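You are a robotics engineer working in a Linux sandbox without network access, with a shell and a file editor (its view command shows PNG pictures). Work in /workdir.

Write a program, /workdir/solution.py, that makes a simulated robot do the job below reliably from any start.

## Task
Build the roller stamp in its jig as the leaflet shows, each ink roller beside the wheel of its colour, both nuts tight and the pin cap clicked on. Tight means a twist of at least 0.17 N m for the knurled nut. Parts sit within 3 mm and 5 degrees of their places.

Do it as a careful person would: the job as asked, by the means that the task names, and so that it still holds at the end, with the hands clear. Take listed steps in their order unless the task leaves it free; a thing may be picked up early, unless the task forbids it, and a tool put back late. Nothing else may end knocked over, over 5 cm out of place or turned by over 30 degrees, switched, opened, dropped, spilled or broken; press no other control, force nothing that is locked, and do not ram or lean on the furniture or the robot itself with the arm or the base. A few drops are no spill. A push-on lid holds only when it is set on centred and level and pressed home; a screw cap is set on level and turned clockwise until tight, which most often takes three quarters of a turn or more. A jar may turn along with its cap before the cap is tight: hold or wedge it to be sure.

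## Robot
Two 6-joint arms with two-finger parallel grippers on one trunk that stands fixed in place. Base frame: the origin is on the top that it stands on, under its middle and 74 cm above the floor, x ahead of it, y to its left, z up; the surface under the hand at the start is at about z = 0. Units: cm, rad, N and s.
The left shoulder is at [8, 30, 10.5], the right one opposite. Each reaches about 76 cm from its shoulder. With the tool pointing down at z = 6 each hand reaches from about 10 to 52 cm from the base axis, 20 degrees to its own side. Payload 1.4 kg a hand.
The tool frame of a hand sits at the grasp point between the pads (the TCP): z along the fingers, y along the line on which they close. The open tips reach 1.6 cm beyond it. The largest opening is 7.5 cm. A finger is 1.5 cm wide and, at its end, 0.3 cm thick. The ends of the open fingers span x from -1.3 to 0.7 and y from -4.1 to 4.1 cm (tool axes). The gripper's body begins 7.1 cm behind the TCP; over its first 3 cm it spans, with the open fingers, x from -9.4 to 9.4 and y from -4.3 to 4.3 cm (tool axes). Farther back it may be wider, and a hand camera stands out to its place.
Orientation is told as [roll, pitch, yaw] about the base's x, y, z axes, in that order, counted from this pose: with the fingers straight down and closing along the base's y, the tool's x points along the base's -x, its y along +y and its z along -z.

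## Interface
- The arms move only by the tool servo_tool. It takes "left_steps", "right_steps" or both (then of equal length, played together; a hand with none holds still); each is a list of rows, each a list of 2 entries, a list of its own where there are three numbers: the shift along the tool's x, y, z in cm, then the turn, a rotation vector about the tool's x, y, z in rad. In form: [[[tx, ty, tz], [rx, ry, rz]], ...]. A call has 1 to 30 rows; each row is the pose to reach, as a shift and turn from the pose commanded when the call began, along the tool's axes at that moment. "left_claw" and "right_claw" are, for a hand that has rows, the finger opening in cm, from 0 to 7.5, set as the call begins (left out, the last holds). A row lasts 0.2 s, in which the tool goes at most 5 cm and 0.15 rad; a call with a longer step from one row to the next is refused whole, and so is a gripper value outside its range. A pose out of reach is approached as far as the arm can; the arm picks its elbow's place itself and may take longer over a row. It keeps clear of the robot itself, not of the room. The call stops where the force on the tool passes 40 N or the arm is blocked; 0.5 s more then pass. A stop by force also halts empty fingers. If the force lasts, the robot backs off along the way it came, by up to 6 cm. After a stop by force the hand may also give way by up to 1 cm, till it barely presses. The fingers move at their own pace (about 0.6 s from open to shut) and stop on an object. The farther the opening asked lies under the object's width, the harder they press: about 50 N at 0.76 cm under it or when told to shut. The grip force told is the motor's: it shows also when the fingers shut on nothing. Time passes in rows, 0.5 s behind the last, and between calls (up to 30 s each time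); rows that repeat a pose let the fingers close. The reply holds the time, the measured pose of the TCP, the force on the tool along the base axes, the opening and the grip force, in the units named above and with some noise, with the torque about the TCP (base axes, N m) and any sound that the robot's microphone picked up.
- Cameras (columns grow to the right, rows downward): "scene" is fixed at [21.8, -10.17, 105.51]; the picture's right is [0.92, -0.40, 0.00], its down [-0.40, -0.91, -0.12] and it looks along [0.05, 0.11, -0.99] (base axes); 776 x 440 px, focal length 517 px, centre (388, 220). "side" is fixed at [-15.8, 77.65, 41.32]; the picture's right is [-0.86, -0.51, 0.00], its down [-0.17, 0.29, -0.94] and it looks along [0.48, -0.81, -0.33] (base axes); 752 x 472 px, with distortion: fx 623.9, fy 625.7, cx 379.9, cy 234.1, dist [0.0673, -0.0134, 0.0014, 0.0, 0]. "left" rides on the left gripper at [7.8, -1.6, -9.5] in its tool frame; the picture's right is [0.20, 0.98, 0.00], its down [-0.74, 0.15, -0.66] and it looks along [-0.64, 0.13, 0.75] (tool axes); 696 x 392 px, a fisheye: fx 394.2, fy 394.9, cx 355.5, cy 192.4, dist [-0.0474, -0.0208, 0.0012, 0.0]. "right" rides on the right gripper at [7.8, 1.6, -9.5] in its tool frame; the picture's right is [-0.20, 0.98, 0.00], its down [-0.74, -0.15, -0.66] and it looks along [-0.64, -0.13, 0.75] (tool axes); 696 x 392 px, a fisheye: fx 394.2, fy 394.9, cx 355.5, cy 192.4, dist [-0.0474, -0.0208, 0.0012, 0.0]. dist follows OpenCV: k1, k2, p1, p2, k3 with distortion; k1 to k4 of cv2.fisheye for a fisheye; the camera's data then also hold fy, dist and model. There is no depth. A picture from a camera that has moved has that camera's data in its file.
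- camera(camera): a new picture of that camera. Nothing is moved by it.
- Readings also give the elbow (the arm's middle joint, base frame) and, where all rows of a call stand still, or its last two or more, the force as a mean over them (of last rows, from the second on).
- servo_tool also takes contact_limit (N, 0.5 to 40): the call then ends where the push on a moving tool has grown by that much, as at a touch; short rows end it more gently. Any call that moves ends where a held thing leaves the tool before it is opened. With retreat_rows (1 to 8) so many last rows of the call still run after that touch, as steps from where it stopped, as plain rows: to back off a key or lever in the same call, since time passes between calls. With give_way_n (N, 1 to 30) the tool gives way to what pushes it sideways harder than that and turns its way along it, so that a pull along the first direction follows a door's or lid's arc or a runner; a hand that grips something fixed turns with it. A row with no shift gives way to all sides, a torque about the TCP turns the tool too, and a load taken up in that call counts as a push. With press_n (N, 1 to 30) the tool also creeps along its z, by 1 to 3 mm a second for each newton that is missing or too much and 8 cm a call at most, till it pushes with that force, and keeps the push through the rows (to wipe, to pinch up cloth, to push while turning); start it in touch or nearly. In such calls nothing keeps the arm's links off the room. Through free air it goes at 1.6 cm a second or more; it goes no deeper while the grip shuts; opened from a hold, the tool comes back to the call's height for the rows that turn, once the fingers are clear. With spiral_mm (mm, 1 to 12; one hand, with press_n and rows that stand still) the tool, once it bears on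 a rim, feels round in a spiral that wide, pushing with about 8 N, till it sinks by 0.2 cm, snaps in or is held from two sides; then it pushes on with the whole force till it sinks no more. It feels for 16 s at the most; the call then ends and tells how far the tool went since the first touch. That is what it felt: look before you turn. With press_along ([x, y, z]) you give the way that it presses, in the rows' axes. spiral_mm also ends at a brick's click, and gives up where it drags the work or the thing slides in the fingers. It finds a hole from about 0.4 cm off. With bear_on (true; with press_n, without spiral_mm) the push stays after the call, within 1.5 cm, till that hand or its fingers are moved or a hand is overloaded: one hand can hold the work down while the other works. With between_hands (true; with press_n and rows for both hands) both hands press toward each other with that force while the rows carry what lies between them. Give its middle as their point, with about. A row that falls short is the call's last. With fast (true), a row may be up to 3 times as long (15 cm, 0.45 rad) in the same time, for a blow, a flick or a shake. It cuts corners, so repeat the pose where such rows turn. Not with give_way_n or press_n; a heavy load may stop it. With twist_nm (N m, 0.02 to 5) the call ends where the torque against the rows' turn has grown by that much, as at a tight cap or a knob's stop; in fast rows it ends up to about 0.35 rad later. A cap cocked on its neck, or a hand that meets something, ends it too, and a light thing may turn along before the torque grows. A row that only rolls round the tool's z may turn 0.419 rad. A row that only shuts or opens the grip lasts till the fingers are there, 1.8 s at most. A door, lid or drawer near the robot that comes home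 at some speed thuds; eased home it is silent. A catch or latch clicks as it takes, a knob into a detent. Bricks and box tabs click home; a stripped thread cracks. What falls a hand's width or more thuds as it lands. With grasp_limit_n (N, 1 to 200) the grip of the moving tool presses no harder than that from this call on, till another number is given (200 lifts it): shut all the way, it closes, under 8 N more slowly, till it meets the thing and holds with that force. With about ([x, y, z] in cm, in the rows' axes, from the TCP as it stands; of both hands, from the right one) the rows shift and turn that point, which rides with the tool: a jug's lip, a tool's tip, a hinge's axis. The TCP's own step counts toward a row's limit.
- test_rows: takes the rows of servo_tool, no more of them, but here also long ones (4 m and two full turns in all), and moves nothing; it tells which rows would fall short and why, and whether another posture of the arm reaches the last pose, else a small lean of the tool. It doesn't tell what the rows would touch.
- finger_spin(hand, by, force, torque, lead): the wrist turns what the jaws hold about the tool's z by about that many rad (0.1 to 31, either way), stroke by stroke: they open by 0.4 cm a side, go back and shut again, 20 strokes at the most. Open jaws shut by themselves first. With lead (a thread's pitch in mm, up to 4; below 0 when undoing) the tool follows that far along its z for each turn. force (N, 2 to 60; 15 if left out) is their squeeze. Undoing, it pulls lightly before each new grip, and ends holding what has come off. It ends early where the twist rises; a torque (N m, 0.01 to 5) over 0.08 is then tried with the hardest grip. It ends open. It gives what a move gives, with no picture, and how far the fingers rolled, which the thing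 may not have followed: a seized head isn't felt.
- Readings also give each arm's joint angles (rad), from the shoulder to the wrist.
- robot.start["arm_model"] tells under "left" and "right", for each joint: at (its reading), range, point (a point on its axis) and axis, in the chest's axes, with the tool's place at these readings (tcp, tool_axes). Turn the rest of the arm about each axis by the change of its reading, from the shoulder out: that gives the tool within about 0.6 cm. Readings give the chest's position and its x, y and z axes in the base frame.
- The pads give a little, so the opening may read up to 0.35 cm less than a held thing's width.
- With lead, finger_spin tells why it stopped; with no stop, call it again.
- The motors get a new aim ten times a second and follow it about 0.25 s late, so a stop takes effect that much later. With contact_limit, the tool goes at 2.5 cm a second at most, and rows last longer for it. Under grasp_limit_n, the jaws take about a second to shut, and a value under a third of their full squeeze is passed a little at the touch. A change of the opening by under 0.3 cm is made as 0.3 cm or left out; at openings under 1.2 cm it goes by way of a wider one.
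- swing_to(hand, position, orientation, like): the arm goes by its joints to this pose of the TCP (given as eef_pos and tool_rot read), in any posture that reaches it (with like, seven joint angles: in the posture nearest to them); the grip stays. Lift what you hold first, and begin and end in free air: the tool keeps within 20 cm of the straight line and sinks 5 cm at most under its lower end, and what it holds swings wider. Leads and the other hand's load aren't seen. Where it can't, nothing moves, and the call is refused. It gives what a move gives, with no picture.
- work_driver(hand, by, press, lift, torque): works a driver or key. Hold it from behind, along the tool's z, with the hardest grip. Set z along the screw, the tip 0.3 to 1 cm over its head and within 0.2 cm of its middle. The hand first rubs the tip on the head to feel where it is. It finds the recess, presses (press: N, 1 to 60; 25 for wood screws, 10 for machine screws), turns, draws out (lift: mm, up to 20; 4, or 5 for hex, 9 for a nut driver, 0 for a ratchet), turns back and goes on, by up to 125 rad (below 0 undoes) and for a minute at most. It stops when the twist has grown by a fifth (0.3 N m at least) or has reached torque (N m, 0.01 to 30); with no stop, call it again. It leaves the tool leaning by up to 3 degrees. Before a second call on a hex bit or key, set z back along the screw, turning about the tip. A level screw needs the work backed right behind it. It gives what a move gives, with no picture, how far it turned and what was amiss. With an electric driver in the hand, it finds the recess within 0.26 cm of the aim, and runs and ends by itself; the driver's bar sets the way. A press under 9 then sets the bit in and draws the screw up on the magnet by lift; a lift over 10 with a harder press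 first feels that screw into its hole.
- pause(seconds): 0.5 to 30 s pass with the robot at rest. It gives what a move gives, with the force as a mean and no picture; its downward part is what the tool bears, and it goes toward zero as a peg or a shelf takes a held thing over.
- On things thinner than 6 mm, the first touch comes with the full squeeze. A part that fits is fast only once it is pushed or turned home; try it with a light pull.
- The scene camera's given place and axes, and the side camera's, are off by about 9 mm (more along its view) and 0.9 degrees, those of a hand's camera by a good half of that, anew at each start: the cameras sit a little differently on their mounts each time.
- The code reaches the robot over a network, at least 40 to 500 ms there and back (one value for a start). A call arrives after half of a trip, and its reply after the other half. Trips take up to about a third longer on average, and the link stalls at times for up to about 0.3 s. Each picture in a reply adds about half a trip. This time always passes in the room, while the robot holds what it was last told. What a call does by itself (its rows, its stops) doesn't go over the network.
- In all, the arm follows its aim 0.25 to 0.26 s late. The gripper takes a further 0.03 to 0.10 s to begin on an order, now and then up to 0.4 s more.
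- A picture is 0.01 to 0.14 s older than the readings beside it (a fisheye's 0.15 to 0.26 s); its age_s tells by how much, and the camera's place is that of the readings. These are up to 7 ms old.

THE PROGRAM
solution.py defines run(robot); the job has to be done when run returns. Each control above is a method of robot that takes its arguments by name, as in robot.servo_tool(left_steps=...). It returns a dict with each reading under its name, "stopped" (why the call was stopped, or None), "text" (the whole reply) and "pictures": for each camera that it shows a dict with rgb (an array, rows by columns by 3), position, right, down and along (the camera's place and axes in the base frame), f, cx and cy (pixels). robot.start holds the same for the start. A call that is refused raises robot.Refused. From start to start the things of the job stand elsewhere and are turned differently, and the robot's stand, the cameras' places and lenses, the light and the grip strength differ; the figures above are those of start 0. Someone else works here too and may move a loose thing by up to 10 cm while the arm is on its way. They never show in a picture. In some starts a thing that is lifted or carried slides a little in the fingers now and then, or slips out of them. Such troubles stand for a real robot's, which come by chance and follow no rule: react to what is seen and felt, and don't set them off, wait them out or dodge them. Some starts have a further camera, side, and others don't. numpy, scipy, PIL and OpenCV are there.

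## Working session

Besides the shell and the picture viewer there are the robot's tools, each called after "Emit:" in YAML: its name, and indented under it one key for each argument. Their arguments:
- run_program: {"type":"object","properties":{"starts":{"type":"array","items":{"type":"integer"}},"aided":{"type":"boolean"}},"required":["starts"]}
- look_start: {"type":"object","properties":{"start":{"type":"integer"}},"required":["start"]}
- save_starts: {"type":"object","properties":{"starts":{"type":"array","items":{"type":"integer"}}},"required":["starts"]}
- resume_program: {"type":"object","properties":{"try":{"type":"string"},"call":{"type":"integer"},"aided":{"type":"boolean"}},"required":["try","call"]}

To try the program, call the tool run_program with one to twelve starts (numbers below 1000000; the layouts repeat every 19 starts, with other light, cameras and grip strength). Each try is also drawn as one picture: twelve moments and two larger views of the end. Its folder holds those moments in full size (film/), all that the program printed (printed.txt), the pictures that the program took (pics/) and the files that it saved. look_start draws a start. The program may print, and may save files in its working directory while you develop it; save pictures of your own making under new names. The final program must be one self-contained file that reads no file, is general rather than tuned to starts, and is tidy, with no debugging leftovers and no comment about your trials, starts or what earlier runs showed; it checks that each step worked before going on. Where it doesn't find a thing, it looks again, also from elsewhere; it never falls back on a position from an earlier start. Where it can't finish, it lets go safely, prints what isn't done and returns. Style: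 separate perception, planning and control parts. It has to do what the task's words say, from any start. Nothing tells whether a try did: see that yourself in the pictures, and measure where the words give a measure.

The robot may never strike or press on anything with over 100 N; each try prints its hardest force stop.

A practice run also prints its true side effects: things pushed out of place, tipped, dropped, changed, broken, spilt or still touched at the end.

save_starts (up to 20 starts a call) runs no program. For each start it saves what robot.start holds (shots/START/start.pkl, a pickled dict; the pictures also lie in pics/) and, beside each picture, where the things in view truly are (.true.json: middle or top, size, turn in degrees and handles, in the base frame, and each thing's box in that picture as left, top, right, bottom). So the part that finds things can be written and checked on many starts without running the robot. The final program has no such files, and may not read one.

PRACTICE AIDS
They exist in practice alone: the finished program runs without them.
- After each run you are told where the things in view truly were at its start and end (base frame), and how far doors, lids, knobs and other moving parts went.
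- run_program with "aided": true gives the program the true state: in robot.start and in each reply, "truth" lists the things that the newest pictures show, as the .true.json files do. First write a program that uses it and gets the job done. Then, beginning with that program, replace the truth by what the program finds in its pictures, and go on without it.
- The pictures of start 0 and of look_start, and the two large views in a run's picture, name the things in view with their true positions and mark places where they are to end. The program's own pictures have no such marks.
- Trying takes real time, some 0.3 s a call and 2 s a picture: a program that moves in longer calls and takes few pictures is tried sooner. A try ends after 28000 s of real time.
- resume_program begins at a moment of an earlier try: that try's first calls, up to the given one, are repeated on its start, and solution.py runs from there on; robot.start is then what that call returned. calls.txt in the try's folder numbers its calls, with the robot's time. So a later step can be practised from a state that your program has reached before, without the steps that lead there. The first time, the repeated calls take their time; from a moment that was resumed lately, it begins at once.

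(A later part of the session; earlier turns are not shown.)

```bash
cd /workdir; cat src/65_hand.py
```

```text
# ======================================================================================
# Control: what a hand does with the parts
# ======================================================================================

class Hand(Arm):
    """An arm that knows the table: it travels round things, lands exactly and measures what it sees."""

    STIFFNESS = np.array([60.0, 60.0, 60.0, 40.0, 10.0, 10.0])
    FULL_GRIP, FIRM_GRIP, LIGHT_GRIP = 200, 42, 10
    SNUG, TIGHT = 0.12, 0.27

    # Where to aim beside a rod, in turn, while a part doesn't go on: x, y and (for the plate) yaw.
    SEARCH = ((0, 0, 0), (0, 0, 0), (-0.13, 0, 0), (0.13, 0, 0), (0, 0.13, 0.012), (0, -0.13, -0.012),
              (-0.3, 0, 0), (0.3, 0, 0), (-0.15, 0.26, 0), (-0.15, -0.26, 0), (0.15, 0.26, 0), (0.15, -0.26, 0))

    def __init__(self, robot, side, table):
        super().__init__(robot, side, table.calibration)
        self.table = table
        self.mount_views = 0
        self.shape = self.held = self.origin = None
        self.way_out = None
        self.on_rod = False
        self.torques = []

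    # ---- Moving ----

    def joints_for(self, tool):
        return self.kinematics.solve(tool)[0]

    def travel(self, joints, width=None):
        spheres = hand_spheres(self.side, round(max(self.width, width or 0.0), 1))
        if self.shape:
            spheres = np.vstack([spheres, load_spheres(self.shape, self.held)])
        self.follow(route(self.kinematics, self.joints, joints, spheres, self.table.obstacles(self.side)), width, rest=0)

    def fold(self):
        """Goes to the parking place without knowing the table: up, in, and round at that height."""
        lifted = self.joints + [0, -0.35, 0, 0, 0, 0]
        corners = [self.joints, lifted, np.r_[lifted[0], PARKED[1:]], PARKED]
        self.follow(joint_path(corners))
        self.anchor()

    def park(self):
        if np.abs(self.joints - PARKED).max() > 0.1:
            self.travel(PARKED)
            self.anchor()

    def slide(self, tool, pace=0.8, rest=1):
        """Goes straight to a pose, by `pace` cm a row."""
        shift = (self.tool - tool)[:3, 3]
        shares = np.linspace(1, 0, int(np.linalg.norm(shift) / pace) + 2)[1:]
        self.follow(self.joints_for(np.array([shifted(tool, shift * share) for share in shares])), rest=rest)

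    def land(self, tool, width=None, slant=0.0):
        """Comes down to a pose with every joint already moving the way that it goes on from there."""
        joints = self.joints_for(tool)
        onward = joints - self.joints_for(raised(tool, 0.8, slant))
        way = np.where(np.abs(onward) > 0.002, np.sign(onward), 1.0)
        start = joints - way * np.maximum(np.abs(onward), 0.012)
        if np.abs(start - self.joints).max() > 0.06:
            self.travel(start, width)
        else:
            self.follow([start], width, rest=0)
        self.follow(np.linspace(start, joints, 3)[1:])
        if np.linalg.norm((self.tool - tool)[:3, 3]) > 1.2:
            raise Mishap(f"something holds up the {self.side} hand")
        self.command = self.command + 0.6 * np.clip(self.joints - joints, -0.01, 0.01)

    def rise(self):
        """Goes back up from between the things that it has reached into."""
        way_out, self.way_out = self.way_out, None
        if way_out is not None:
            self.slide(way_out, 1.2, rest=0)

    # ---- Looking ----

    def look(self):
        view = super().look()
        if self.mount_views < 4 and self.shape is None and self.way_out is None:
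            self.mount_views += self.calibration.learn_mount(view)
        return view

    def own_solids(self, view):
        """The fingers, and what they hold, in the base frame as a picture of this hand has them."""
        solids = finger_solids(self.width) + (moved(self.shape.solids, self.held) if self.shape else [])
        return moved(solids, view.pose @ inverse(self.calibration.mount(self.side)), False)

    def beside_jig(self, view):
        """What may hide the jig or show behind it, in the camera's axes."""
        return moved(self.own_solids(view) + self.table.fixtures() + self.table.hulls(), inverse(view.pose))

    def measure_jig(self, view, step=None):
        """Whether the stamp shows as it should; with a step, the height of that part is measured too."""
        return self.calibration.learn_jig(view, self.table.stamp(step), self.beside_jig(view), step)

    def measure_part(self, view, part):
        """The part in its exact place; None if its outline doesn't show where it's expected."""
        around = self.own_solids(view) + self.table.structures() + self.table.hulls([part])
        exact = self.calibration.learn_part(view, part, moved(around, inverse(view.pose)))
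        if exact is None:
            return None
        self.table.replace(part, part := part._replace(pose=exact))
        return part

    def measure_load(self, view):
        """Finds how the load sits in the fingers, and that it still does."""
        if not self.holds():
            raise Mishap(f"the {self.shape.name} is not in the fingers")
        mount = self.calibration.mount(self.side)
        around = moved(self.table.structures() + self.table.hulls(), inverse(view.pose))
        held, support = fit_load(view, self.shape, self.held, mount, moved(finger_solids(self.width), inverse(mount)) + around)
        if support < 0.3:
            raise Mishap(f"the {self.shape.name} does not sit in the fingers as it should")
        self.held = held

    def holds(self):
        return self.shape is not None and -0.45 < self.width - 2 * self.shape.radius < 0.25

    def judge(self, view, step):
        """Whether a picture shows the step's part on its rod; None if it can't tell."""
        solids = moved(step.shape.mounted, self.calibration.frame() @ pose((0, step.y, step.rest)))
        gain = presence(view, solids, self.own_solids(view) + self.table.structures() + self.table.hulls())
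        return None if gain is None or abs(gain) < 0.1 else bool(gain > 0)

    # ---- Taking parts and setting them down ----

    def confirm(self, part):
        """The part as a close look finds it."""
        view = self.look()
        self.table.survey(view, self.own_solids(view))
        near = [other for other in self.table.parts(part.shape) if apart(other.pose, part.pose) < 2.0]
        exact = self.measure_part(view, max(near, key=self.table.credit, default=part))
        if exact is None:
            self.table.doubted.append(part)
            raise Mishap(f"the {part.shape.name} is not where it was seen")
        return exact

    def squeeze(self, shape, force):
        """Closes on a part. The fingers aren't told to shut, as they would flick away a part that slips."""
        self.grip(2 * shape.radius - 0.8, grasp_limit_n=force)

    def take(self, pick):
        shape, clear, tried = pick.part.shape, headroom(pick.part.shape), list(self.table.tried)
        self.table.tried.append(pick)
        self.land(plan_first_look(self.kinematics, pick, self.table.obstacles(self.side)), pick.opening, pick.slant)
        part = self.confirm(pick.part)
        picks = plan_picks(self.kinematics, self.side, pick.tilt, part, self.table.obstacles(self.side, [part]), tried)
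        if not picks:
            raise Mishap(f"there is no room to take the {shape.name}")
        self.table.tried[-1] = pick = min(picks, key=lambda other: other.cost + 5 * abs(wrap(other.yaw - pick.yaw)))
        self.land(raised(grasp(part, pick.tilt, pick.yaw), clear + 0.6, pick.slant), pick.opening, pick.slant)
        part = self.measure_part(self.look(), part) or part
        tool = grasp(part, pick.tilt, pick.yaw)
        if apart(over := raised(tool, clear + 0.6, pick.slant), self.tool) > 0.08:
            self.land(over, slant=pick.slant)
        self.way_out = raised(tool, clear + 1.4, pick.slant)
        self.slide(tool, 0.5, rest=2)
        short = (self.tool - tool)[2, 3]
        bearing = self.reply[f"{self.side}_mean force"][2] > 4.5
        if short > (0.4 if bearing else 0.9):
            raise Mishap(f"the fingers met something beside the {shape.name}")
        if short > 0.12 and not bearing:
            self.send([self.aim(self.joints_for(shifted(tool, -UP * 0.6 * short)), self.way)] * 2)
        for force in (self.LIGHT_GRIP, 22, self.FULL_GRIP):
            self.squeeze(shape, force)
        self.shape, self.held = shape, inverse(self.tool) @ part.pose
        self.held[1, 3] = 0.0
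        if not self.holds():
            self.release()
            raise Mishap(f"the fingers did not close on the {shape.name}")
        self.table.replace(part)
        self.table.taken += 1
        self.origin = pick._replace(part=part)
        self.slide(raised(tool, 3.0, pick.slant), 1.0)
        self.way_out, meant = None, self.held
        self.measure_load(self.look())
        if np.linalg.norm(((inverse(self.held) - inverse(meant)) @ [*TIP, 1])[:2]) > 0.55:
            raise Mishap(f"the {shape.name} has slid to the fingers' edge")

    def release(self):
        self.grip(2 * self.shape.radius + 0.8)
        self.shape, self.on_rod = None, False

    def set_down(self, way):
        """Stands the load on the table, as the reverse of a pick."""
        axes = grasp(way.part, way.tilt, way.yaw)[:3, :3] @ self.held[:3, :3]
        tool = flat_pose(*way.part.pose[:2, 3], heading(axes), way.part.pose[2, 3]) @ inverse(self.held)
        self.land(raised(tool, 3.0, way.slant), slant=way.slant)
        self.way_out = raised(tool, headroom(self.shape) + 1.5, way.slant)
        self.slide(tool, 0.5, rest=2)
        self.release()
        self.table.loose.append(way.part)
        self.rise()

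    def withdraw(self):
        """Lets go of what it holds where that is safe, and parks."""
        if self.holds() and not self.on_rod:
            self.rise()
            self.set_down(self.origin)
        if self.shape or self.width < 1.0 or self.reply[f"{self.side}_grip_force"] > 2.0:
            self.grip(max(self.width + 0.8, 3.0))
        self.shape, self.on_rod = None, False
        self.rise()
        self.park()

    # ---- Working at the rods ----

    def over(self, step, yaw, height, beside=(0, 0, 0), held=None):
        """The tool's pose for a part at a height on its rod."""
        x, y, turn = beside
        return self.calibration.frame() @ flat_pose(x, step.y + y, yaw + turn, height) @ inverse(self.held if held is None else held)

    def load_offset(self, step):
        """Where the load is, from the top of its rod."""
        return apply(inverse(self.calibration.frame()), (self.tool @ self.held)[:3, 3]) - [0, step.y, step.top]

    def choose_place(self, step):
        places = plan_places(self.kinematics, self.side, inverse(self.held), step, self.calibration.frame(),
                             self.table.obstacles(self.side))
        if not places:
            raise Mishap(f"the {step.shape.name} can't be brought to its rod in this grasp")
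        return places[0]

    def hover(self, step, place, beside):
        """Brings the load just over its rod, as exactly as the camera tells."""
        for aside in (beside, (-0.7, 0.7, 0), (-0.7, -0.7, 0)):
            self.land(self.over(step, place.yaw, step.top + 1.0 + 0.2 * step.shape.height, aside))
            view = self.look()
            self.measure_load(view)
            if self.measure_jig(view):
                break
        else:
            raise Mishap("the stamp does not show as it should")
        for _ in range(3):
            self.land(self.over(step, place.yaw, step.top + 0.4, beside))
            if np.linalg.norm(self.load_offset(step)[:2] - beside[:2]) < 0.07:
                break

    def thread(self, step):
        """Brings the load onto its rod, and returns the way that it's placed."""
        place = self.choose_place(step)
        depth = 0.3 if step.shape is NUT else min(1.2, step.top - step.seat + 0.1)
        for beside in self.SEARCH:
            self.hover(step, place, beside)
            self.way_out = self.over(step, place.yaw, step.top + 1.5)
            self.slide(self.over(step, place.yaw, step.top - depth, beside), 0.3, rest=2)
            self.calibration.expect_frame_moved()
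            if step.shape is NUT or self.load_offset(step)[2] < -0.5 * depth:
                self.on_rod = True
                return place
            self.rise()
        raise Mishap(f"the {step.shape.name} does not go onto its rod")

    def mount(self, step):
        """Puts the load on its rod and lets go; tells whether a picture shows it there (None: unsure)."""
        place = self.thread(step)
        if step.shape is NUT:
            self.pinch(NUT, self.LIGHT_GRIP)
            self.turn(step, (place.yaw, place.yaw - place.sweep), step.top - 0.3)
            place = place._replace(yaw=place.yaw - place.sweep)
        elif step.shape is not CAP:
            self.slide(self.over(step, place.yaw, place.release + 0.05), 0.7, rest=2)
        self.way_out = self.over(step, place.yaw, step.top + 1.5)
        self.release()
        self.slide(shifted(self.tool, UP * 1.5), 1.0)
        view = self.look()
        self.measure_jig(view, step)
        self.rise()
        return self.judge(view, step)

    def turn(self, step, corners, height=None, rest=1):
        """Swings the tool round a rod, from yaw to yaw."""
        yaws = joint_path(np.array(corners)[:, None], 0.12)[:, 0]
        self.follow(self.joints_for(np.array([self.over(step, yaw, height or step.seat) for yaw in yaws])), rest=rest)

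    def straddle(self, step, tilt, margin):
        """Brings the open fingers round a part that is on its rod."""
        self.held = inverse(shifted(hold(step.shape, tilt, 0.0), UP * 0.08))
        place = self.choose_place(step)
        self.land(self.over(step, place.yaw, step.top + 1.5), 2 * (step.shape.radius + margin))
        if not self.measure_jig(self.look(), step):
            raise Mishap("the stamp does not show as it should")
        self.land(self.over(step, place.yaw, step.top + 1.2))
        self.way_out = self.over(step, place.yaw, step.top + 1.5)
        self.slide(self.over(step, place.yaw, step.seat), 0.5)
        return place

    def nudge(self, step, yaw, by):
        """Turns clockwise by a little and returns the twist against that (N m): what the last joint feels
        beyond what it usually does."""
        self.turn(step, (yaw, yaw - by), rest=2)
        along = self.tool[:3, 2]
        self.torques.append(along @ self.reply[f"{self.side}_torque"] / along[2])
        return self.torques[-1] - np.percentile(self.torques, 40)

    def pinch(self, shape, force):
        """Grips a part on its rod."""
        self.squeeze(shape, force)
        if abs(self.width - 2 * shape.radius) > 0.45:
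            raise Mishap(f"the {shape.name} is not on its rod")

    def wrench(self, step, yaw, end):
        """One stroke with a firm grip; returns the yaw reached and whether the nut is tight. A seated nut creeps
        out of pads that slip round it, so the steps are short and the grip is renewed while the nut resists."""
        self.pinch(NUT, self.FIRM_GRIP)
        twist, strained = 0.0, 0
        while twist < self.SNUG and yaw > end + 0.4:
            yaw, twist = yaw - 0.14, self.nudge(step, yaw, 0.14)
        while (strained or twist >= self.SNUG) and twist < self.TIGHT and yaw > end + 0.05:
            if (strained := strained + 1) % 5 == 0:
                self.grip(2 * NUT.radius + 0.8)
                self.pinch(NUT, self.FIRM_GRIP)
            yaw, twist = yaw - 0.05, self.nudge(step, yaw, 0.05)
        return yaw, twist >= self.TIGHT

    def tighten(self, step, tilt):
        """Runs a nut down stroke by stroke; while it's far from its seat with a light grip, which also rights it."""
        place = self.straddle(step, tilt, 0.9)
        start, end, opening = place.yaw - 0.08, place.yaw - place.sweep, 2 * NUT.radius + 1.2
        loose = (self.calibration.part_height() - step.seat - 0.27) * 2 * np.pi / THREAD_PITCH
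        level, turned, self.torques = self.over(step, start, step.seat)[2, 3], 0.0, []
        for k in range(4):
            self.nudge(step, place.yaw - 0.02 * k, 0.02)
        while True:
            if turned + start - end < loose:
                self.pinch(NUT, self.LIGHT_GRIP)
                self.turn(step, (start, yaw := end))
            else:
                yaw, tight = self.wrench(step, start, end)
                if tight:
                    break
            if (turned := turned + start - yaw) > 50:
                raise Mishap("the nut does not get tight")
            self.grip(opening)
            self.turn(step, (yaw, place.yaw, start))
            self.held = self.held @ pose(UP * 0.5 * min(self.tool[2, 3] - level + 0.05, 0.0))
        self.send([self.reading] * 2)
        self.grip(opening)
        self.way_out = shifted(self.tool, UP * 2.2)
        self.rise()
        self.calibration.expect_frame_moved()
        if self.measure_jig(self.look(), step) and self.calibration.part_height() > step.seat + 0.42:
            raise Mishap("the nut has stuck above the side plate")

    def click(self, step, tilt):
        """Pushes the cap straight down, harder and harder, until it's heard to snap."""
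        self.straddle(step, tilt, 0.4)
        self.pinch(CAP, self.FULL_GRIP)
        base, heard = self.command, ""
        lever = jacobian(lambda joints: (self.kinematics.forward(joints) @ self.held)[2, 3] / 100, self.joints)
        for force in range(6, 34, 3):
            pushing = base - lever * force / self.STIFFNESS
            self.send([*np.linspace(self.command, pushing, 3)[1:], pushing, pushing])
            heard = self.reply.get("heard") or ""
            if "snap" in heard:
                break
        self.send(np.linspace(self.command, base, 6)[1:])
        self.grip(2 * CAP.radius + 0.8)
        self.rise()
        if "snap" not in heard:
            raise Mishap("the pin cap does not click on")
```

```bash
cd /workdir; cat src/70_job.py src/60_control.py; cat src/40_calibration.py
```

```text
# ======================================================================================
# The job
# ======================================================================================

class Job:
    """Goes through the leaflet's steps; after a mishap it withdraws, looks again and tries anew."""

    TRIES = 10

    def __init__(self, robot):
        self.robot = robot
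        self.calibration = Calibration(robot.start)
        self.table = Table(self.calibration)
        self.hands = {side: Hand(robot, side, self.table) for side in SIDES}
        self.scene_pose = None
        self.unsure = False

    def use(self, side=None):
        """Parks the other hand, or both."""
        for hand in self.hands.values():
            if hand.side != side:
                hand.park()
        return self.hands.get(side)

    def arm_solids(self):
        return [solid for hand in self.hands.values() for solid in arm_solids(hand.kinematics, hand.joints)]

    def scene_view(self):
        self.use()
        view = View(self.robot.camera(camera="scene")["pictures"]["scene"])
        view.pose = view.pose if self.scene_pose is None else self.scene_pose
        return view

    def hand_views(self, plan):
        """Each hand with its pictures from the tool poses that plan(hand) gives."""
        for hand in self.hands.values():
            for tool in plan(hand):
                self.use(hand.side).land(tool, 7.5)
                yield hand, hand.look()

    def lookouts(self):
        return self.hand_views(lambda hand: plan_lookouts(hand.kinematics, hand.side, self.table.obstacles(hand.side)))

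    def jig_views(self):
        return self.hand_views(lambda hand: plan_jig_views(hand.kinematics, hand.side, self.calibration.jig(),
                                                           self.table.obstacles(hand.side)))

    def get_bearings(self):
        """Finds the jig, and measures the hands and all cameras against it."""
        for hand in self.hands.values():
            hand.fold()
        scene = self.scene_view()
        views = chain([scene], (view for _, view in self.lookouts()))
        rough = next((jig for jig in map(find_jig, views) if jig is not None), None)
        if rough is None:
            raise Mishap("the jig is nowhere to be seen")
        self.calibration.expect_jig(rough)
        self.map_table(scene)
        measured = 0
        for hand, view in self.jig_views():
            measured += hand.measure_jig(view)
            if measured == 2:
                self.calibration.orient_jig(view, hand.beside_jig(view))
        if measured < 2:
            raise Mishap("the jig can't be measured")
        self.scene_pose = scene.pose = fit_camera(scene, moved(BOARD + FRAME, self.calibration.frame()))
        self.use()
        self.map_table(scene)

    def map_table(self, scene):
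        self.table.leaflet, self.table.bars, self.table.loose = find_leaflet(scene, self.calibration.jig()), None, []
        self.table.survey(scene, self.arm_solids())

    def look_for(self, shape):
        """Looks over the table, also with the hands while a part is missing; returns the scene picture.
        The tall grip is always looked for, as it may stand in the arms' way."""
        scene, shapes = self.scene_view(), (shape, GRIP)
        seen = self.table.survey(scene, self.arm_solids())
        if self.table.lacks(shapes):
            for hand, view in self.lookouts():
                self.table.survey(view, hand.own_solids(view))
                if not self.table.lacks(shapes):
                    break
            self.table.keep(self.table.loose + seen)
        return scene

    def is_mounted(self, step):
        for hand, view in self.jig_views():
            hand.measure_jig(view)
            verdict = hand.judge(view, step)
            if verdict is not None:
                return verdict
        return None

    def fetch(self, step):
        """The hand that has taken the step's part, in a grasp with which it can mount it."""
        for _ in range(3):
            scene = self.look_for(step.shape)
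            pick, way = Planner(self.table, step).choose(plan_spots(self.table, scene, step.shape))
            if pick is None:
                break
            hand = self.use(pick.side)
            hand.take(pick)
            if way is None:
                return hand
            hand.set_down(way)
        raise Mishap(f"no {step.shape.name} can be taken to its rod")

    def mount(self, step):
        if not (self.unsure and self.is_mounted(step)):
            self.unsure = False
            hand = self.fetch(step)
            self.unsure = True
            if not hand.mount(step) and self.is_mounted(step) is False:
                raise Mishap(f"the {step.shape.name} is not in its place")
        self.unsure = False
        self.table.built.append(step)

    def tighten(self, step):
        side, tilt = Planner(self.table, step).regrasp()
        self.use(side).tighten(step, tilt)

    def click(self, step):
        side, tilt = Planner(self.table, step).regrasp()
        self.use(side).click(step, tilt)

    def tasks(self):
        """What there is to do, each with its name."""
        tasks = [("finding the jig", self.get_bearings)]
        for step in STEPS:
            tasks.append((f"mounting the {step.shape.name}", partial(self.mount, step)))
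            if step.shape is NUT:
                tasks.append(("tightening the nut", partial(self.tighten, step)))
        return tasks + [("clicking on the pin cap", partial(self.click, STEPS[-1]))]

    def withdraw(self):
        """Whether both hands got clear and empty."""
        return all([self.attempt(f"withdrawing the {hand.side} hand", hand.withdraw, lambda: True) for hand in self.hands.values()])

    def attempt(self, name, task, recover):
        """Whether a task gets done, with a recovery after each mishap."""
        for _ in range(self.TRIES):
            try:
                task()
                return True
            except Mishap as mishap:
                print(f"{name}: {mishap}")
                if not recover():
                    break
        return False


def run(robot):
    job = Job(robot)
    tasks = job.tasks()
    while tasks and job.attempt(*tasks[0], job.withdraw):
        del tasks[0]
    job.withdraw()
    print("Not done: " + ", ".join(name for name, _ in tasks) if tasks else "The stamp is built.")
# ======================================================================================
# Control: one arm
# ======================================================================================

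class Mishap(Exception):
    """Something didn't go as it should."""


class Arm:
    """Leads an arm along paths of true joint angles, with its friction and play allowed for."""

    FRICTION = np.array([8.0, 9.0, 20.0, 20.5, 17.5, 18.0]) / 1000
    DROOP = np.array([0.0, -3.5, -2.5, 0.0, 0.0, 0.0]) / 1000
    PLAY = np.array([3.0, 1.2, 0.0, 1.0, 1.0, 3.3]) / 1000

    def __init__(self, robot, side, calibration):
        self.robot, self.side, self.calibration = robot, side, calibration
        self.nominal = calibration.nominal[side]
        self.way = np.zeros(6)
        self.read(robot.start)
        self.command = self.reading.copy()

    def call(self, control, **arguments):
        try:
            return getattr(self.robot, control)(**arguments)
        except self.robot.Refused as refusal:
            raise Mishap(f"the {self.side} arm refused a move: {refusal}") from refusal

    def read(self, reply):
        axes = Rotation.from_euler("xyz", reply[f"{self.side}_tool_rot"]).as_matrix() @ TOOL_DOWN
        self.reading = self.nominal.solve(pose(reply[f"{self.side}_eef_pos"], axes))[0]
        self.width = reply[f"{self.side}_width"]
        self.reply = reply

    @property
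    def kinematics(self):
        return self.calibration.kinematics(self.side)

    @property
    def joints(self):
        return self.reading - self.PLAY * self.way + self.calibration.offsets(self.side, self.reading)

    @property
    def tool(self):
        return self.kinematics.forward(self.joints)

    def aim(self, joints, way):
        """The command that brings the joints to these angles, moving the given way."""
        friction = self.FRICTION + np.eye(6)[1] * 0.0226 * abs(self.nominal.loads(joints)[1] + 0.03)
        reading = joints - self.calibration.offsets(self.side, joints - self.joints + self.reading)
        return np.clip(reading + way * (friction + self.PLAY) + self.DROOP, *self.nominal.limits.T)

    def follow(self, path, width=None, rest=1):
        """Goes through rows of joint angles; a joint that turns round is first wound up for it."""
        commands, last, way = [], self.joints, self.way
        for joints in path:
            turned = np.where(np.abs(joints - last) > 0.0012, np.sign(joints - last), way)
            if not commands and (turned != way).any():
                commands.append(np.where(turned != way, self.aim(last, turned), self.command))
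            way, last = turned, np.where(np.abs(joints - last) > 0.0012, joints, last)
            commands.append(self.aim(joints, way))
        self.way = way
        self.send(commands + commands[-1:] * rest, width)

    def send(self, commands, width=None, **options):
        """Sends joint commands as rows of tool poses."""
        rows, last = [], self.command
        for command in commands:
            step = pose_step(self.nominal.forward(last), self.nominal.forward(command))
            count = int(max(np.linalg.norm(step[:3]) / 4.5, np.linalg.norm(step[3:]) / 0.135)) + 1
            rows += list(np.linspace(last, command, count + 1)[1:])
            last = command
        for first in range(0, len(rows), 30):
            origin = self.nominal.forward(self.command)
            steps = [pose_step(origin, self.nominal.forward(row)).reshape(2, 3).tolist() for row in rows[first:first + 30]]
            claw = {} if width is None else {f"{self.side}_claw": float(np.clip(width, 0, 7.5))}
            self.read(self.call("servo_tool", **{f"{self.side}_steps": steps}, **claw, **options))
            self.command = rows[first:first + 30][-1]
            if self.reply["stopped"]:
                self.command = self.reading.copy()
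                raise Mishap(self.reply["stopped"])
            if f"{self.side} hand out of reach" in self.reply["text"]:
                self.command = self.reading.copy()
                self.anchor()
                raise Mishap(f"the {self.side} hand can't get where it should")

    def anchor(self):
        """Commands an absolute pose, so that the rows' starting point is known."""
        self.command = np.clip(self.command, *(self.nominal.limits + [0.02, -0.02]).T)
        target = self.nominal.forward(self.command)
        angles = Rotation.from_matrix(target[:3, :3] @ TOOL_DOWN).as_euler("xyz")
        self.read(self.call("swing_to", hand=self.side, position=target[:3, 3].tolist(), orientation=angles.tolist(),
                            like=np.insert(self.command, 2, 0.0).tolist()))

    def grip(self, width, **options):
        self.send([self.command], width, **options)

    def look(self):
        view = View(self.robot.camera(camera=self.side)["pictures"][self.side])
        told = self.nominal.solve(view.camera.told @ inverse(camera_mount(self.side)))[0]
        view.side, view.width, view.joints = self.side, self.width, told - self.PLAY * self.way
        self.reading = told
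        self.calibration.place(view)
        return view
# ======================================================================================
# Perception: where the jig, the hands and their cameras truly are
# ======================================================================================

SIDES = ("left", "right")


class Calibration:
    """A Kalman filter over the jig, the frame in it, the part last looked at, and the errors of both arms."""

    JIG, PLAY, PART, SHAKE = np.split(np.arange(16), [3, 6, 10])
    FRAME_PLAY = np.array([0.04, 0.04, 0.005])

    # An arm's errors, as expected and how far they may be off: offsets of its joints that last, offsets
    # that hold only near the present posture, its camera's mount, its stand, and its joints' sag.
    EXPECTED = np.array([np.zeros(6)] * 4 + [[0, 0.008, 0.005, 0.01, 0.02, 0]])
    SPREAD = np.array([[0.012, 0.015, 0.015, 0.02, 0.02, 0.03], [0.0015, 0.0015, 0.002, 0.002, 0.002, 0.0025],
                       [0.4, 0.4, 0.6, 0.006, 0.006, 0.006], [0.4, 0.4, 0.25, 0.01, 0.012, 0.001],
                       [0.001, 0.008, 0.008, 0.01, 0.015, 0.001]])

    def __init__(self, start):
        self.nominal = {side: Kinematics(start, side) for side in SIDES}
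        self.state = np.r_[np.zeros(16), np.tile(self.EXPECTED.ravel(), 2)]
        self.spread = np.diag(np.r_[np.zeros(16), np.tile(self.SPREAD.ravel(), 2)] ** 2)
        self.posture = {side: np.zeros(6) for side in SIDES}

    @staticmethod
    def slots(side):
        return 16 + 30 * SIDES.index(side) + np.arange(30).reshape(5, 6)

    def restart(self, slots, values, deviations):
        self.state[slots] = values
        self.spread[slots], self.spread[:, slots] = 0.0, 0.0
        self.spread[slots, slots] = np.square(deviations)

    def expect_jig(self, rough):
        self.restart(self.JIG, (*rough[:2, 3], heading(rough)), (1.3, 1.3, 0.03))
        self.restart(self.PLAY, 0.0, self.FRAME_PLAY)

    def expect_frame_moved(self):
        self.spread[self.PLAY, self.PLAY] += self.FRAME_PLAY ** 2

    def flat(self, slots, state=None):
        return flat_pose(*(self.state if state is None else state)[slots])

    def jig(self, state=None):
        return self.flat(self.JIG, state)

    def frame(self, state=None):
        return self.jig(state) @ self.flat(self.PLAY, state)

    def part_height(self):
        return self.state[self.PART[3]]

    def errors(self, side, state):
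        return (self.state if state is None else state)[self.slots(side)]

    def kinematics(self, side, state=None):
        return self.nominal[side].displaced(self.errors(side, state)[3])

    def offsets(self, side, joints, state=None):
        lasting, local, _, _, sag = self.errors(side, state)
        return lasting + local + sag * self.nominal[side].loads(joints)

    def mount(self, side, state=None):
        return camera_mount(side) @ small_pose(self.errors(side, state)[2])

    def camera(self, view, state=None):
        joints = view.joints + self.offsets(view.side, view.joints, state)
        return self.kinematics(view.side, state).forward(joints) @ self.mount(view.side, state)

    def place(self, view):
        """Gives a hand's new picture its pose; the further the arm has moved, the less local offsets hold."""
        local = self.slots(view.side)[1]
        kept = 0.9 * np.exp(-np.linalg.norm(view.joints - self.posture[view.side]) / 0.4)
        self.posture[view.side] = view.joints
        self.state[local] *= kept
        self.spread[local] *= kept
        self.spread[:, local] *= kept
        self.spread[local, local] += (1 - kept ** 2) * self.SPREAD[1] ** 2
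        view.pose = self.camera(view)

    def match(self, view, bodies, frames_at, fixed):
        """Fits bodies to a picture, given their poses in the camera's axes as a function of the state.

        Returns the fit, and the matrix that turns its numbers into changes of the state.
        """
        self.restart(self.SHAKE, 0.0, [0.01] * 3 + [0.0007] * 3)

        def placing(state):
            return small_pose(state[self.SHAKE]) @ np.array(frames_at(state))

        values, vectors = np.linalg.eigh(self.spread)
        root = vectors * np.sqrt(np.maximum(values, 0))
        slope = jacobian(lambda state: placing(state)[:, :3].ravel(), self.state, 1e-6)
        _, sizes, ways = np.linalg.svd(slope @ root, full_matrices=False)
        gain = root @ ways[sizes > 1e-4].T
        return fit_outline(view, bodies, lambda x: placing(self.state + gain @ x), gain.shape[1], fixed), gain

    def learn(self, view, fit, gain, least):
        """Takes a fit into the state if it is well supported and not too far from what was expected."""
        if fit.support < least or fit.count < 25 or fit.x @ fit.x > 50:
            return False
        known = np.eye(len(fit.x)) - np.linalg.inv(np.eye(len(fit.x)) + fit.information)
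        self.state, self.spread = self.state + gain @ fit.x, self.spread - gain @ known @ gain.T
        view.pose = self.camera(view)
        return True

    def learn_mount(self, view):
        fingers = finger_solids(view.width, True)
        return self.learn(view, *self.match(view, [fingers], lambda state: [inverse(self.mount(view.side, state))], ()), 0.75)

    def match_jig(self, view, stamp, fixed, step=None):
        """Fits the jig with the stamp in it; with a step, also that part, wherever its rod may hold it."""
        bodies = [BOARD, stamp]
        if step:
            bodies.append(step.shape.mounted)
            slack = (step.rest - step.seat) / 2
            self.restart(self.PART, (0, step.y, 0, step.seat + slack), (0.02, 0.02, 0, slack + 0.03))

        def frames_at(state):
            frames = [self.jig(state), self.frame(state), self.frame(state) @ self.flat(self.PART, state)]
            return inverse(self.camera(view, state)) @ np.array(frames[:len(bodies)])

        return self.match(view, bodies, frames_at, fixed)

    def learn_jig(self, view, stamp, fixed, step=None):
        return self.learn(view, *self.match_jig(view, stamp, fixed, step), 0.47)

    def orient_jig(self, view, fixed):
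        """Turns the jig's pose by half a turn if the picture shows the pin on the other side."""
        supports = []
        for _ in range(2):
            supports.append(self.match_jig(view, FRAME, fixed)[0].support)
            self.state[self.JIG[2]] += np.pi
        self.state[self.JIG[2]] = wrap(self.state[self.JIG[2]] + np.pi * (supports[1] > supports[0] + 0.05))

    def learn_part(self, view, part, fixed):
        """The exact pose of a part that is expected roughly; None if its outline isn't there."""
        x, y, z = part.pose[:3, 3]
        self.restart(self.PART, (x, y, heading(part.pose), z), (0.6, 0.6, 0.04 * (part.shape is PLATE), 0))

        def frames_at(state):
            return [inverse(self.camera(view, state)) @ self.flat(self.PART, state)]

        return self.flat(self.PART) if self.learn(view, *self.match(view, [part.shape.solids], frames_at, fixed), 0.42) else None
```

```bash
cd /workdir; cat src/20_things.py; cat dev/runs.py dev/state.py dev/wrap.py dev/show.py dev/zoom.py; ls runs/040_start77782 runs/040_start77782/film
```

```text
# ======================================================================================
# The things of the job: their looks, their sizes and the leaflet's order
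# ======================================================================================

# Tones are brightness, red over green and green over blue (logarithms, against the table top).
Material = namedtuple("Material", "tones light_spread hue_spread", defaults=(0.25, 0.087))
MATERIALS = {
    "table": Material((0.0, 0.0, 0.0), 0.2),
    "wood": Material((-0.3, 0.25, 0.32), 0.15),
    "stop": Material((-0.75, 0.3, 0.17), 0.15),
    "steel": Material((0.0, -0.03, -0.06), 0.6),
    "rod": Material((-0.35, 0.0, 0.0), 0.6),
    "finger": Material((-1.1, 0.0, 0.0)),
    "black": Material((-1.1, -0.03, -0.06)),
    "bore": Material((-1.5, 0.0, 0.0), 0.3, 0.2),
    "hub": Material((0.15, 0.0, 0.0), 0.2),
    "tread": Material((-0.4, 0.15, 0.15)),
    "brass": Material((-0.4, 0.15, 0.6), 0.6, 0.15),
    "thread": Material((-1.3, 0.2, 0.75), 0.3, 0.2),
    "gloss": Material((-0.45, 0.25, 0.04), 0.6, 0.25),
    "brown": Material((-0.65, 0.3, 0.06), 0.4),
    "red": Material((-0.6, 0.95, 0.0)),
    "yellow": Material((-0.25, 0.14, 0.85)),
    "green": Material((-0.55, -0.63, 0.46)),
    "blue": Material((-0.5, -0.37, -0.55)),
    "purple": Material((-0.45, 0.35, -0.68)),
}
COLOURS = ("red", "yellow", "green", "blue", "purple")

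# The jig's frame has its origin on the table under the stamp, and y along the stamp.
Rod = namedtuple("Rod", "y radius top")
AXLE, PIN, POST = Rod(6.25, 0.4, 12.3), Rod(2.57, 0.3, 12.4), Rod(-6.25, 0.4, 12.3)
RODS = (AXLE, PIN, POST)
FLOOR, COLLAR, PITCH, DECK, THREAD_PITCH = 1.6, 0.35, 1.9, 11.6, 0.125


def board_solids():
    """The jig: a board with six stops, between which the stamp's frame has a little play."""
    solids = [box((-3.97, 3.97), (-10.48, 10.48), (0, 1.16), "wood")]
    for end in (-1, 1):
        solids.append(box((-1.18, 1.18), (7.83 * end, 9.09 * end), (1.16, 1.57), "stop"))
        for side in (-1, 1):
            solids.append(box((1.6 * side, 2.78 * side), (3.81 * end, 6.19 * end), (1.16, 1.57), "stop"))
            solids.append(drum(0.31, (1.16, 1.31), "steel", (9.6 * end,), 3.0 * side, sides=12))
    return solids


def frame_solids():
    rods = [drum(rod.radius - np.array([0, 0, 0.11]), (FLOOR, rod.top - 0.25, rod.top), "rod", (rod.y,), sides=16)
            for rod in RODS]
    return rods + [drum(1.6, (1.16, FLOOR), "steel", (AXLE.y, POST.y)),
                   drum(0.8, (FLOOR, FLOOR + COLLAR), ys=(AXLE.y,), traced=False, sides=12)]


# The leaflet's origin is on the table under the middle of its lower edge; its sheet leans back.
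SHEET = pose(axes=rot([0, 0.59, 0]))


def leaflet_solid():
    """The leaflet with the room under it."""
    sheet = apply(SHEET, list(product([-0.15], (-21.3, 21.3), (0.0, 32.2))))
    return Solid(np.vstack([sheet, sheet * [1, 1, 0] + [2.0, 0, 0]]), traced=False)


def leaflet_lines():
    """Points on the lines that frame the leaflet's lower panels, and the way that each line runs."""
    rows = [(0, y, z, 0, 1, 0) for z in (1.6, 10.3, 19.0) for y in np.arange(-20, 20.1, 1.0)]
    columns = [(0, 8.08 * k, z, 0, 0, 1) for k in np.arange(-2.5, 3) for z in np.arange(2, 19, 0.8)
               if z > 10.3 or k not in (-1.5, 0.5)]
    lines = np.array(rows + columns, float)
    return apply(SHEET, lines[:, :3]), apply(SHEET, lines[:, 3:])


def stand_solids():
    """The feet of the robot's mast and arms, in the base frame."""
    solids = [drum(5.6, (0, 5.0), traced=False, sides=12)]
    for y in (-30.0, 30.0):
        solids += [box((2.3, 9.7), (y - 10.2, y + 10.2), (0, 0.6), traced=False),
                   drum(4.8, (0, 14.0), ys=(y,), x=6.0, traced=False, sides=12)]
    return solids


BOARD, FRAME, LEAFLET, STAND = board_solids(), frame_solids(), [leaflet_solid()], stand_solids()

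# Roughly the room round its mast and its arms' feet that the robot doesn't let a hand enter.
TRUNK = [drum(4.2, (5.0, 30.0), x=-1.0, traced=False, sides=12)]
GUARDS = [guard for y in (-30.0, 30.0) for guard in
          (capsule((6, y - 7, 4.2), (6, y + 7, 4.2), 4.75, 120), capsule((6, y, 0), (6, y, 10.6), 6.8, 120))]

# Rough hulls of what stands on either side of this kit, from the jig: stamps, another kit and its leaflet.
NEIGHBOURS = [box((20, 33), (23, 37), (0, 4), traced=False), box((-30, 15), (-87, -41), (0, 4), traced=False),
              leaflet_solid().moved(pose((15, -62, 0)))]


def bore(radius, height, y=0.0, material="bore"):
    return drum(radius, (height, height + 0.01), material, (y,), sides=20)


class Shape:
    """A kind of part, with its origin under its middle; the fingertips go `pinch` above that.

    Its looks are `solids`, or `mounted` where they differ on the stamp.
    """

    def __init__(self, name, material, radius, height, pinch, solids, ys=(0.0,), mounted=None):
        self.name, self.material, self.solids, self.mounted = name, material, solids, mounted or solids
        self.radius, self.height, self.pinch = radius, height, pinch
        self.hull = drum(radius, (0, height), ys=ys, sides=12, traced=False)


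WHEELS = [Shape(f"{colour} wheel", colour, 2.45, 1.2, 0.15, [
    drum(2.3, (0, 1.19), "tread", traced=False), drum(2.15, (1.19, 1.2), colour), bore(0.45, 1.2)])
    for colour in COLOURS]
ROLLERS = [Shape(f"{colour} roller", colour, 1.2, 1.9, 0.4, [
    drum((1.05, 1.2, 1.2, 1.05), (0.28, 0.4, 1.5, 1.62), colour), drum(0.78, (0.04, 1.86), "hub"), bore(0.36, 1.86)])
    for colour in COLOURS]
SPACER = Shape("spacer", "black", 1.0, 0.7, 0.05, [drum(1.0, (0.04, 0.66), "black"), drum(0.45, (0.66, 0.67), traced=False)])
GRIP = Shape("grip", "brown", 1.5, 9.6, 4.0, [
    drum((1.42, 1.45, 1.43), (0.02, 4.8, 9.57), "brown"), drum(1.43, (9.57, 9.58), "gloss"), bore(0.49, 9.58)])
PLATE = Shape("side plate", "steel", 1.6, 0.4, -0.75, [
    drum(1.6, (0.39, 0.4), "steel", (AXLE.y, POST.y)), drum(1.59, (0, 0.39), "stop", (AXLE.y, POST.y), traced=False),
    *(bore(rod.radius + 0.045, 0.4, rod.y) for rod in RODS)],
    ys=(AXLE.y, POST.y), mounted=[drum(1.6, (0, 0.4), "steel", (AXLE.y, POST.y))])
NUT = Shape("nut", "brass", 1.2, 1.2, 0.25, [
    drum(1.2, (0.03, 1.14), "brass"), drum(1.2, (1.14, 1.15), "brass"), bore(0.42, 1.15, material="thread")])
CAP = Shape("pin cap", "black", 0.7, 1.4, 0.35, [drum((0.7, 0.7, 0.5, 0.2), (0.03, 1.2, 1.32, 1.4), "black")])

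# The side plate is laid out on two joined bars of this height.
PLATE_REST = 1.2
BARS = [box((-1.95, 1.95), (3.7 * end, 4.7 * end), (0, PLATE_REST), "wood", False) for end in (-1, 1)] + [
    box((-0.65, 0.65), (-3.7, 3.7), (0, 0.6), traced=False)]


class Step(namedtuple("Step", "shape y seat top")):
    """A part with the place of its origin in the jig, and the height at which it meets its rod."""

    @property
    def rest(self):
        """The height at which the part stays when it's let go."""
        return self.top - 0.12 if self.shape is NUT else self.seat + 0.1 * (self.shape is CAP)


def leaflet_steps():
    steps = []
    for level, wheel in enumerate(WHEELS):
        seat = FLOOR + COLLAR + level * PITCH
        if level:
            steps.append(Step(SPACER, AXLE.y, seat - SPACER.height, AXLE.top))
        steps.append(Step(wheel, AXLE.y, seat, AXLE.top))
    steps += [Step(roller, PIN.y, FLOOR + level * PITCH, PIN.top) for level, roller in enumerate(ROLLERS)]
    return steps + [Step(GRIP, POST.y, FLOOR, POST.top), Step(PLATE, 0.0, DECK - PLATE.height, AXLE.top + 0.3),
                    Step(NUT, AXLE.y, DECK, AXLE.top), Step(NUT, POST.y, DECK, POST.top), Step(CAP, PIN.y, DECK, PIN.top)]


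STEPS = leaflet_steps()

# Sections through a finger, from its tip: z, front x, back x, inner y and outer y.
FINGER = ((1.58, 0.72, -0.49, -0.013, 0.29), (-1.1, 0.72, -2.865, 0.074, 0.763),
          (-4.77, 0.7, -6.14, 0.318, 2.306), (-6.3, 0.75, -9.4, 0.35, 2.5))
TIP = np.array([0.12, 0.0, FINGER[0][0]])


@lru_cache(maxsize=None)
def finger_slabs(side):
    return [Solid(np.array([(x, side * y, z) for z, front, back, inner, outer in FINGER[k:k + 2]
                            for x, y in ((front, inner), (front, outer), (back, inner), (back, outer - 0.1))]),
                  *(("finger", True) if k < 2 else ("any", False))) for k in range(3)]


def finger_solids(width, traced=False):
    """What a hand's camera sees of its own gripper, in the tool's axes."""
    slabs = [slab.moved(pose((0, side * width / 2, 0)), traced and slab.traced)
             for side in (-1, 1) for slab in finger_slabs(side)]
    return slabs + [box((-9.4, 0.9), (-4.5, 4.5), (-9, -5.7), traced=False)]


PARKED = np.array([-1.0, -0.6, 2.0, 1.3, np.pi / 2, 0.0])


def arm_solids(kinematics, joints):
    """Rough hulls of an arm's links and its gripper, in the base frame."""
    tool, hinges = kinematics.chain(joints)
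    links = [capsule(a, b, 4.6) for a, b in zip(hinges, hinges[1:])]
    return links + moved([box((-9.4, 10.0), (-4.5, 4.5), (-16, -5.7), traced=False), *finger_solids(7.5)], tool)


def camera_mount(side):
    """The pose in which a hand's camera is meant to sit on the tool."""
    place = np.array([7.8, -1.6 if side == "left" else 1.6, -9.5])
    along, right = -unit(place + 0.34 * UP), unit(np.cross(UP, place))
    return pose(place, np.column_stack([right, np.cross(along, right), along]))
import glob,pickle,cv2,numpy as np,sys,os
class Run:
    def __init__(s,name):
        s.dir=sorted(glob.glob(f'/workdir/runs/{name}*'),key=len)[0]; s.log,s.notes=pickle.load(open(s.dir+'/log.pkl','rb'))
        files=[x for x in sorted(glob.glob(s.dir+'/pics/*.png'),key=lambda x:int(x.split('/')[-1].split('_')[0])) if '/000_' not in x]
        s.files=dict(zip([i for i,l in enumerate(s.log) if l[0]=='camera'],files))
    def rgb(s,call): return cv2.imread(s.files[call])[:,:,::-1].copy()
    def picture(s,call): p=dict(list(s.log[call][2]['pictures'].values())[0]); p['rgb']=s.rgb(call); return p
    def check(s,call): return [n for n in s.notes if n['tag']=='check' and n['call']<=call][-1]
    def drawn(s,call,scale=1,crop=None):
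        im=cv2.resize(s.rgb(call),None,fx=scale,fy=scale,interpolation=cv2.INTER_CUBIC)
        for n in s.notes:
            if n['tag']=='fit' and n['call']==call:
                for p,a,se in zip(n['pixels'].astype(float),n['found'],n['seen']):
                    u=np.round((p+0.5)*scale-0.5).astype(int); im[u[1]:u[1]+1+(scale>2),u[0]:u[0]+1+(scale>2)]=(0,255,0) if se and abs(a)<0.9 else (255,160,0) if se else (255,0,0)
        if crop: x,y,h=crop; im=np.ascontiguousarray(im[int(max(y-h,0)*scale):int((y+h)*scale),int(max(x-h,0)*scale):int((x+h)*scale)])
        cv2.putText(im,str(call),(5,18),0,0.6,(255,0,255),2); return im
"""state(RUN, call): the present code with the job's state at the last check before a call"""
import sys; sys.path.insert(0,'/workdir/dev')
from runs import *
def state(name,call):
    R=Run(name); c=R.check(call); G={'RESUME':c['data'],'VERBOSE':True}
    for f in sorted(glob.glob('/workdir/src/*.py'))+['/workdir/dev/wrap.py']: exec(compile(open(f).read(),f,'exec'),G)
    class Fake:
        class Refused(Exception): pass
        start=c['data']['start']
    G['ROBOT']=G['Logged'](Fake()); job=G['Job'](G['ROBOT'])
    return R,G,job
import pickle, time, sys, traceback, base64
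np.set_printoptions(precision=2,suppress=True,linewidth=200)
BY={st.shape.name:st.shape for st in STEPS}
RESUME=globals().get('RESUME'); VERBOSE=globals().get('VERBOSE',False)
class Logged:
    def __init__(s,robot): s._r=robot; s.Refused=robot.Refused; s.start=robot.start; s.log=[('start',{},s._slim(robot.start))]; s.clock=0
    def _slim(s,r):
        r=dict(r); r['pictures']={c:{k:v for k,v in p.items() if k!='rgb'} for c,p in (r.get('pictures') or {}).items()}; return r
    def __getattr__(s,name):
        def call(**a):
            try: r=getattr(s._r,name)(**a)
            except s.Refused as e: s.log.append((name,a,{'refused':str(e)})); raise
            s.log.append((name,a,s._slim(r))); s.clock=r.get('clock',s.clock)
            if r.get('heard'): say('heard',r['heard'])
            if r.get('stopped'): say('STOP',r['stopped'])
            return r
        return call
NOTES=[]; LINES=[]
def note(tag,**k): NOTES.append(dict(tag=tag,call=len(ROBOT.log)-1,**k))
def say(*a):
    LINES.append('%4d %5.0f '%(len(ROBOT.log)-1,ROBOT.clock)+' '.join('%.2f'%x if isinstance(x,float) else str(x) for x in a))
    if VERBOSE: sys.stdout.write(LINES[-1]+'\n')
_print=print
def print(*a):
    say('!!',*a)
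    if not VERBOSE: _print(len(ROBOT.log)-1,*[str(x)[:110] for x in a])
def freeze(x):
    if isinstance(x,Shape): return ('__shape',x.name)
    if isinstance(x,tuple) and hasattr(x,'_fields'): return ('__nt',type(x).__name__,[freeze(y) for y in x])
    if isinstance(x,list): return [freeze(y) for y in x]
    if isinstance(x,dict): return {k:freeze(v) for k,v in x.items() if k not in ('robot','table','calibration','nominal','hands','reply','parked')}
    return x.copy() if isinstance(x,np.ndarray) else x
def thaw(x):
    if isinstance(x,tuple) and len(x) and isinstance(x[0],str) and x[0]=='__shape': return BY[x[1]]
    if isinstance(x,tuple) and len(x) and isinstance(x[0],str) and x[0]=='__nt': return globals()[x[1]](*[thaw(y) for y in x[2]])
    if isinstance(x,list): return [thaw(y) for y in x]
    if isinstance(x,dict): return {k:thaw(v) for k,v in x.items()}
    return x.copy() if isinstance(x,np.ndarray) else x
def parts_of(job): return [job,job.table,job.calibration,*job.hands.values()]
def wrapper(owner,name):
    def deco(f):
        old=getattr(owner,name) if owner else globals()[name]
        def new(*a,**k): return f(old,*a,**k)
        setattr(owner,name,new) if owner else globals().__setitem__(name,new)
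    return deco
@wrapper(Job,'__init__')
def _(old,s,robot):
    global JOB
    JOB=s; s.index=0
    if RESUME: robot.start=RESUME['start']
    old(s,robot)
    if RESUME:
        for o,d in zip(parts_of(s),RESUME['state']): o.__dict__.update(thaw(d))
        c=s.calibration
        if len(c.state)==75: c.state=np.insert(c.state,9,0); c.spread=np.insert(np.insert(c.spread,9,0,0),9,0,1)
@wrapper(Job,'tasks')
def _(old,s): return old(s)[s.index:globals().get('UNTIL')]
@wrapper(Job,'attempt')
def _(old,s,name,task,recover):
    if 'withdraw' in name: return old(s,name,task,recover)
    def noted():
        note('check',index=s.index,data=dict(start=ROBOT.start,state=[freeze(o.__dict__) for o in parts_of(s)])); say('==',s.index,name); task()
    r=old(s,name,noted,recover); s.index+=1; return r
@wrapper(None,'fit_outline')
def _(old,view,bodies,placing,size,fixed=()):
    fit=old(view,bodies,placing,size,fixed); kind=sys._getframe(2).f_code.co_name
    if kind=='spy': return fit
    if kind=='attempt': kind='fit_load'
    if kind=='match': kind=sys._getframe(3).f_code.co_name
    if kind!='find_plate':
        e=visible_edges(view.camera,[x for b,f in zip(bodies,placing(fit.x)) for x in moved(b,f)]+list(fixed),2.5); f,seen=find_edges(view,e,2.5) if len(e.points) else ([],[])
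        note('fit',kind=kind,pixels=np.float16(e.pixels),found=np.float16(f),seen=np.array(seen),support=fit.support,count=fit.count,x=fit.x)
        say('   ',kind.split('_')[1],'%.2f/%d x2 %.0f'%(fit.support,fit.count,fit.x@fit.x),'LOW' if fit.support<0.65 else '')
    return fit
@wrapper(None,'presence')
def _(old,*a): r=old(*a); say('    presence',r and float(r)); return r
@wrapper(Table,'survey')
def _(old,s,view,solids):
    r=old(s,view,solids); note('survey',seen=freeze(r),pose=view.pose.copy())
    if not hasattr(view,'side') and len(s.built)>0:
        for p in r:
            if p.score>0.75 and all(apart(p.pose,q.pose)>1.5 for q in LAST): say('NEW',p.shape.name,p.pose[:2,3],p.score)
    if not hasattr(view,'side'): LAST[:]=s.loose
    else: say('    near',*['%s(%.1f,%.1f)%.0f'%(p.shape.name[:8],*p.pose[:2,3],100*p.score) for p in r[:5]])
    return r
LAST=[]
@wrapper(Hand,'take')
def _(old,s,pick):
    say('take',pick.part.shape.name,pick.side,'tilt',pick.tilt,'yaw',float(pick.yaw),pick.part.pose[:2,3],'score',float(pick.part.score),'cost',float(pick.cost)); return old(s,pick)
@wrapper(Hand,'measure_load')
def _(old,s,view):
    h=s.held.copy(); old(s,view); d=s.held@inverse(h); say('    held shift',(s.held-h)[:3,3],'turn',rot_log(d[:3,:3]),'w',float(s.width))
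@wrapper(Hand,'slide')
def _(old,s,tool,*a,**k):
    old(s,tool,*a,**k)
    if k.get('rest')!=0: say('    slide',sys._getframe(2).f_code.co_name,'err',(s.tool-tool)[:3,3],'z',float(s.tool[2,3]))
@wrapper(Hand,'land')
def _(old,s,tool,*a,**k):
    try: old(s,tool,*a,**k)
    finally:
        e=np.linalg.norm((s.tool-tool)[:3,3])
        if e>0.5: say('    land',sys._getframe(2).f_code.co_name,'err',(s.tool-tool)[:3,3])
@wrapper(Hand,'measure_jig')
def _(old,s,view,step=None):
    r=old(s,view,step)
    if step and r and step.shape in (NUT,CAP,PLATE): say('    height',float(s.calibration.state[9]-step.seat))
    return r
@wrapper(Hand,'hover')
def _(old,s,step,place,beside):
    old(s,step,place,beside); say('    hover',s.load_offset(step),'beside',beside,'release',float(place.release-step.seat))
@wrapper(Hand,'nudge')
def _(old,s,*a): r=old(s,*a); say('    nudge',float(r),'w',float(s.width)); return r
@wrapper(Hand,'set_down')
def _(old,s,way): say('set_down',way.part.pose[:2,3]); old(s,way)
_run=run
def run(robot):
    global ROBOT
    ROBOT=Logged(robot)
    try: _run(ROBOT)
    except Exception: print(traceback.format_exc()[-110:]); say(traceback.format_exc()[-600:])
    finally:
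        if not VERBOSE: pickle.dump((ROBOT.log,NOTES),open('log.pkl','wb')); open('lines.txt','w').write('\n'.join(LINES)+'\n')
"""show.py RUN:call,call,... [RUN:...] [-h half]"""
import sys; sys.path.insert(0,'/workdir/dev')
from runs import *; from util import sheet
A=sys.argv[1:]; h=None
if '-h' in A: h=int(A[-1]); A=A[:-2]
ims=[]
for a in A:
    name,calls=a.split(':'); R=Run(name); cs=[]
    for c in calls.split(','):
        cs+=[k for k in R.files if int(c.split('-')[0])<=k<=int(c.split('-')[-1])]
    ims+=[R.drawn(c) if h is None else R.drawn(c,180/h,(350,160,h)) for c in cs]
sheet(ims,'/tmp/a.png',2 if h is None else 4)
import sys; sys.path.insert(0,'/workdir/dev')
from runs import *; from util import sheet
ims=[]
for a in sys.argv[1:]:
    n,c,x,y,h=a.split(':'); R=Run(n); h=int(h); x=int(x); y=max(int(y),h)
    ims.append(R.drawn(int(c),230/h,(x,y,h))[:460,:460])
ims=[np.pad(i,((0,460-i.shape[0]),(0,460-i.shape[1]),(0,0))) for i in ims]
sheet(ims,'/tmp/a.png',3)
runs/040_start77782:
calls.txt
film
film.png
lines.txt
log.pkl
pics
printed.txt
solution.py

runs/040_start77782/film:
00_0s.png
01_77s.png
02_143s.png
03_294s.png
04_495s.png
05_649s.png
06_808s.png
07_925s.png
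08_1141s.png
09_1551s.png
10_1724s.png
11_1904s.png
```

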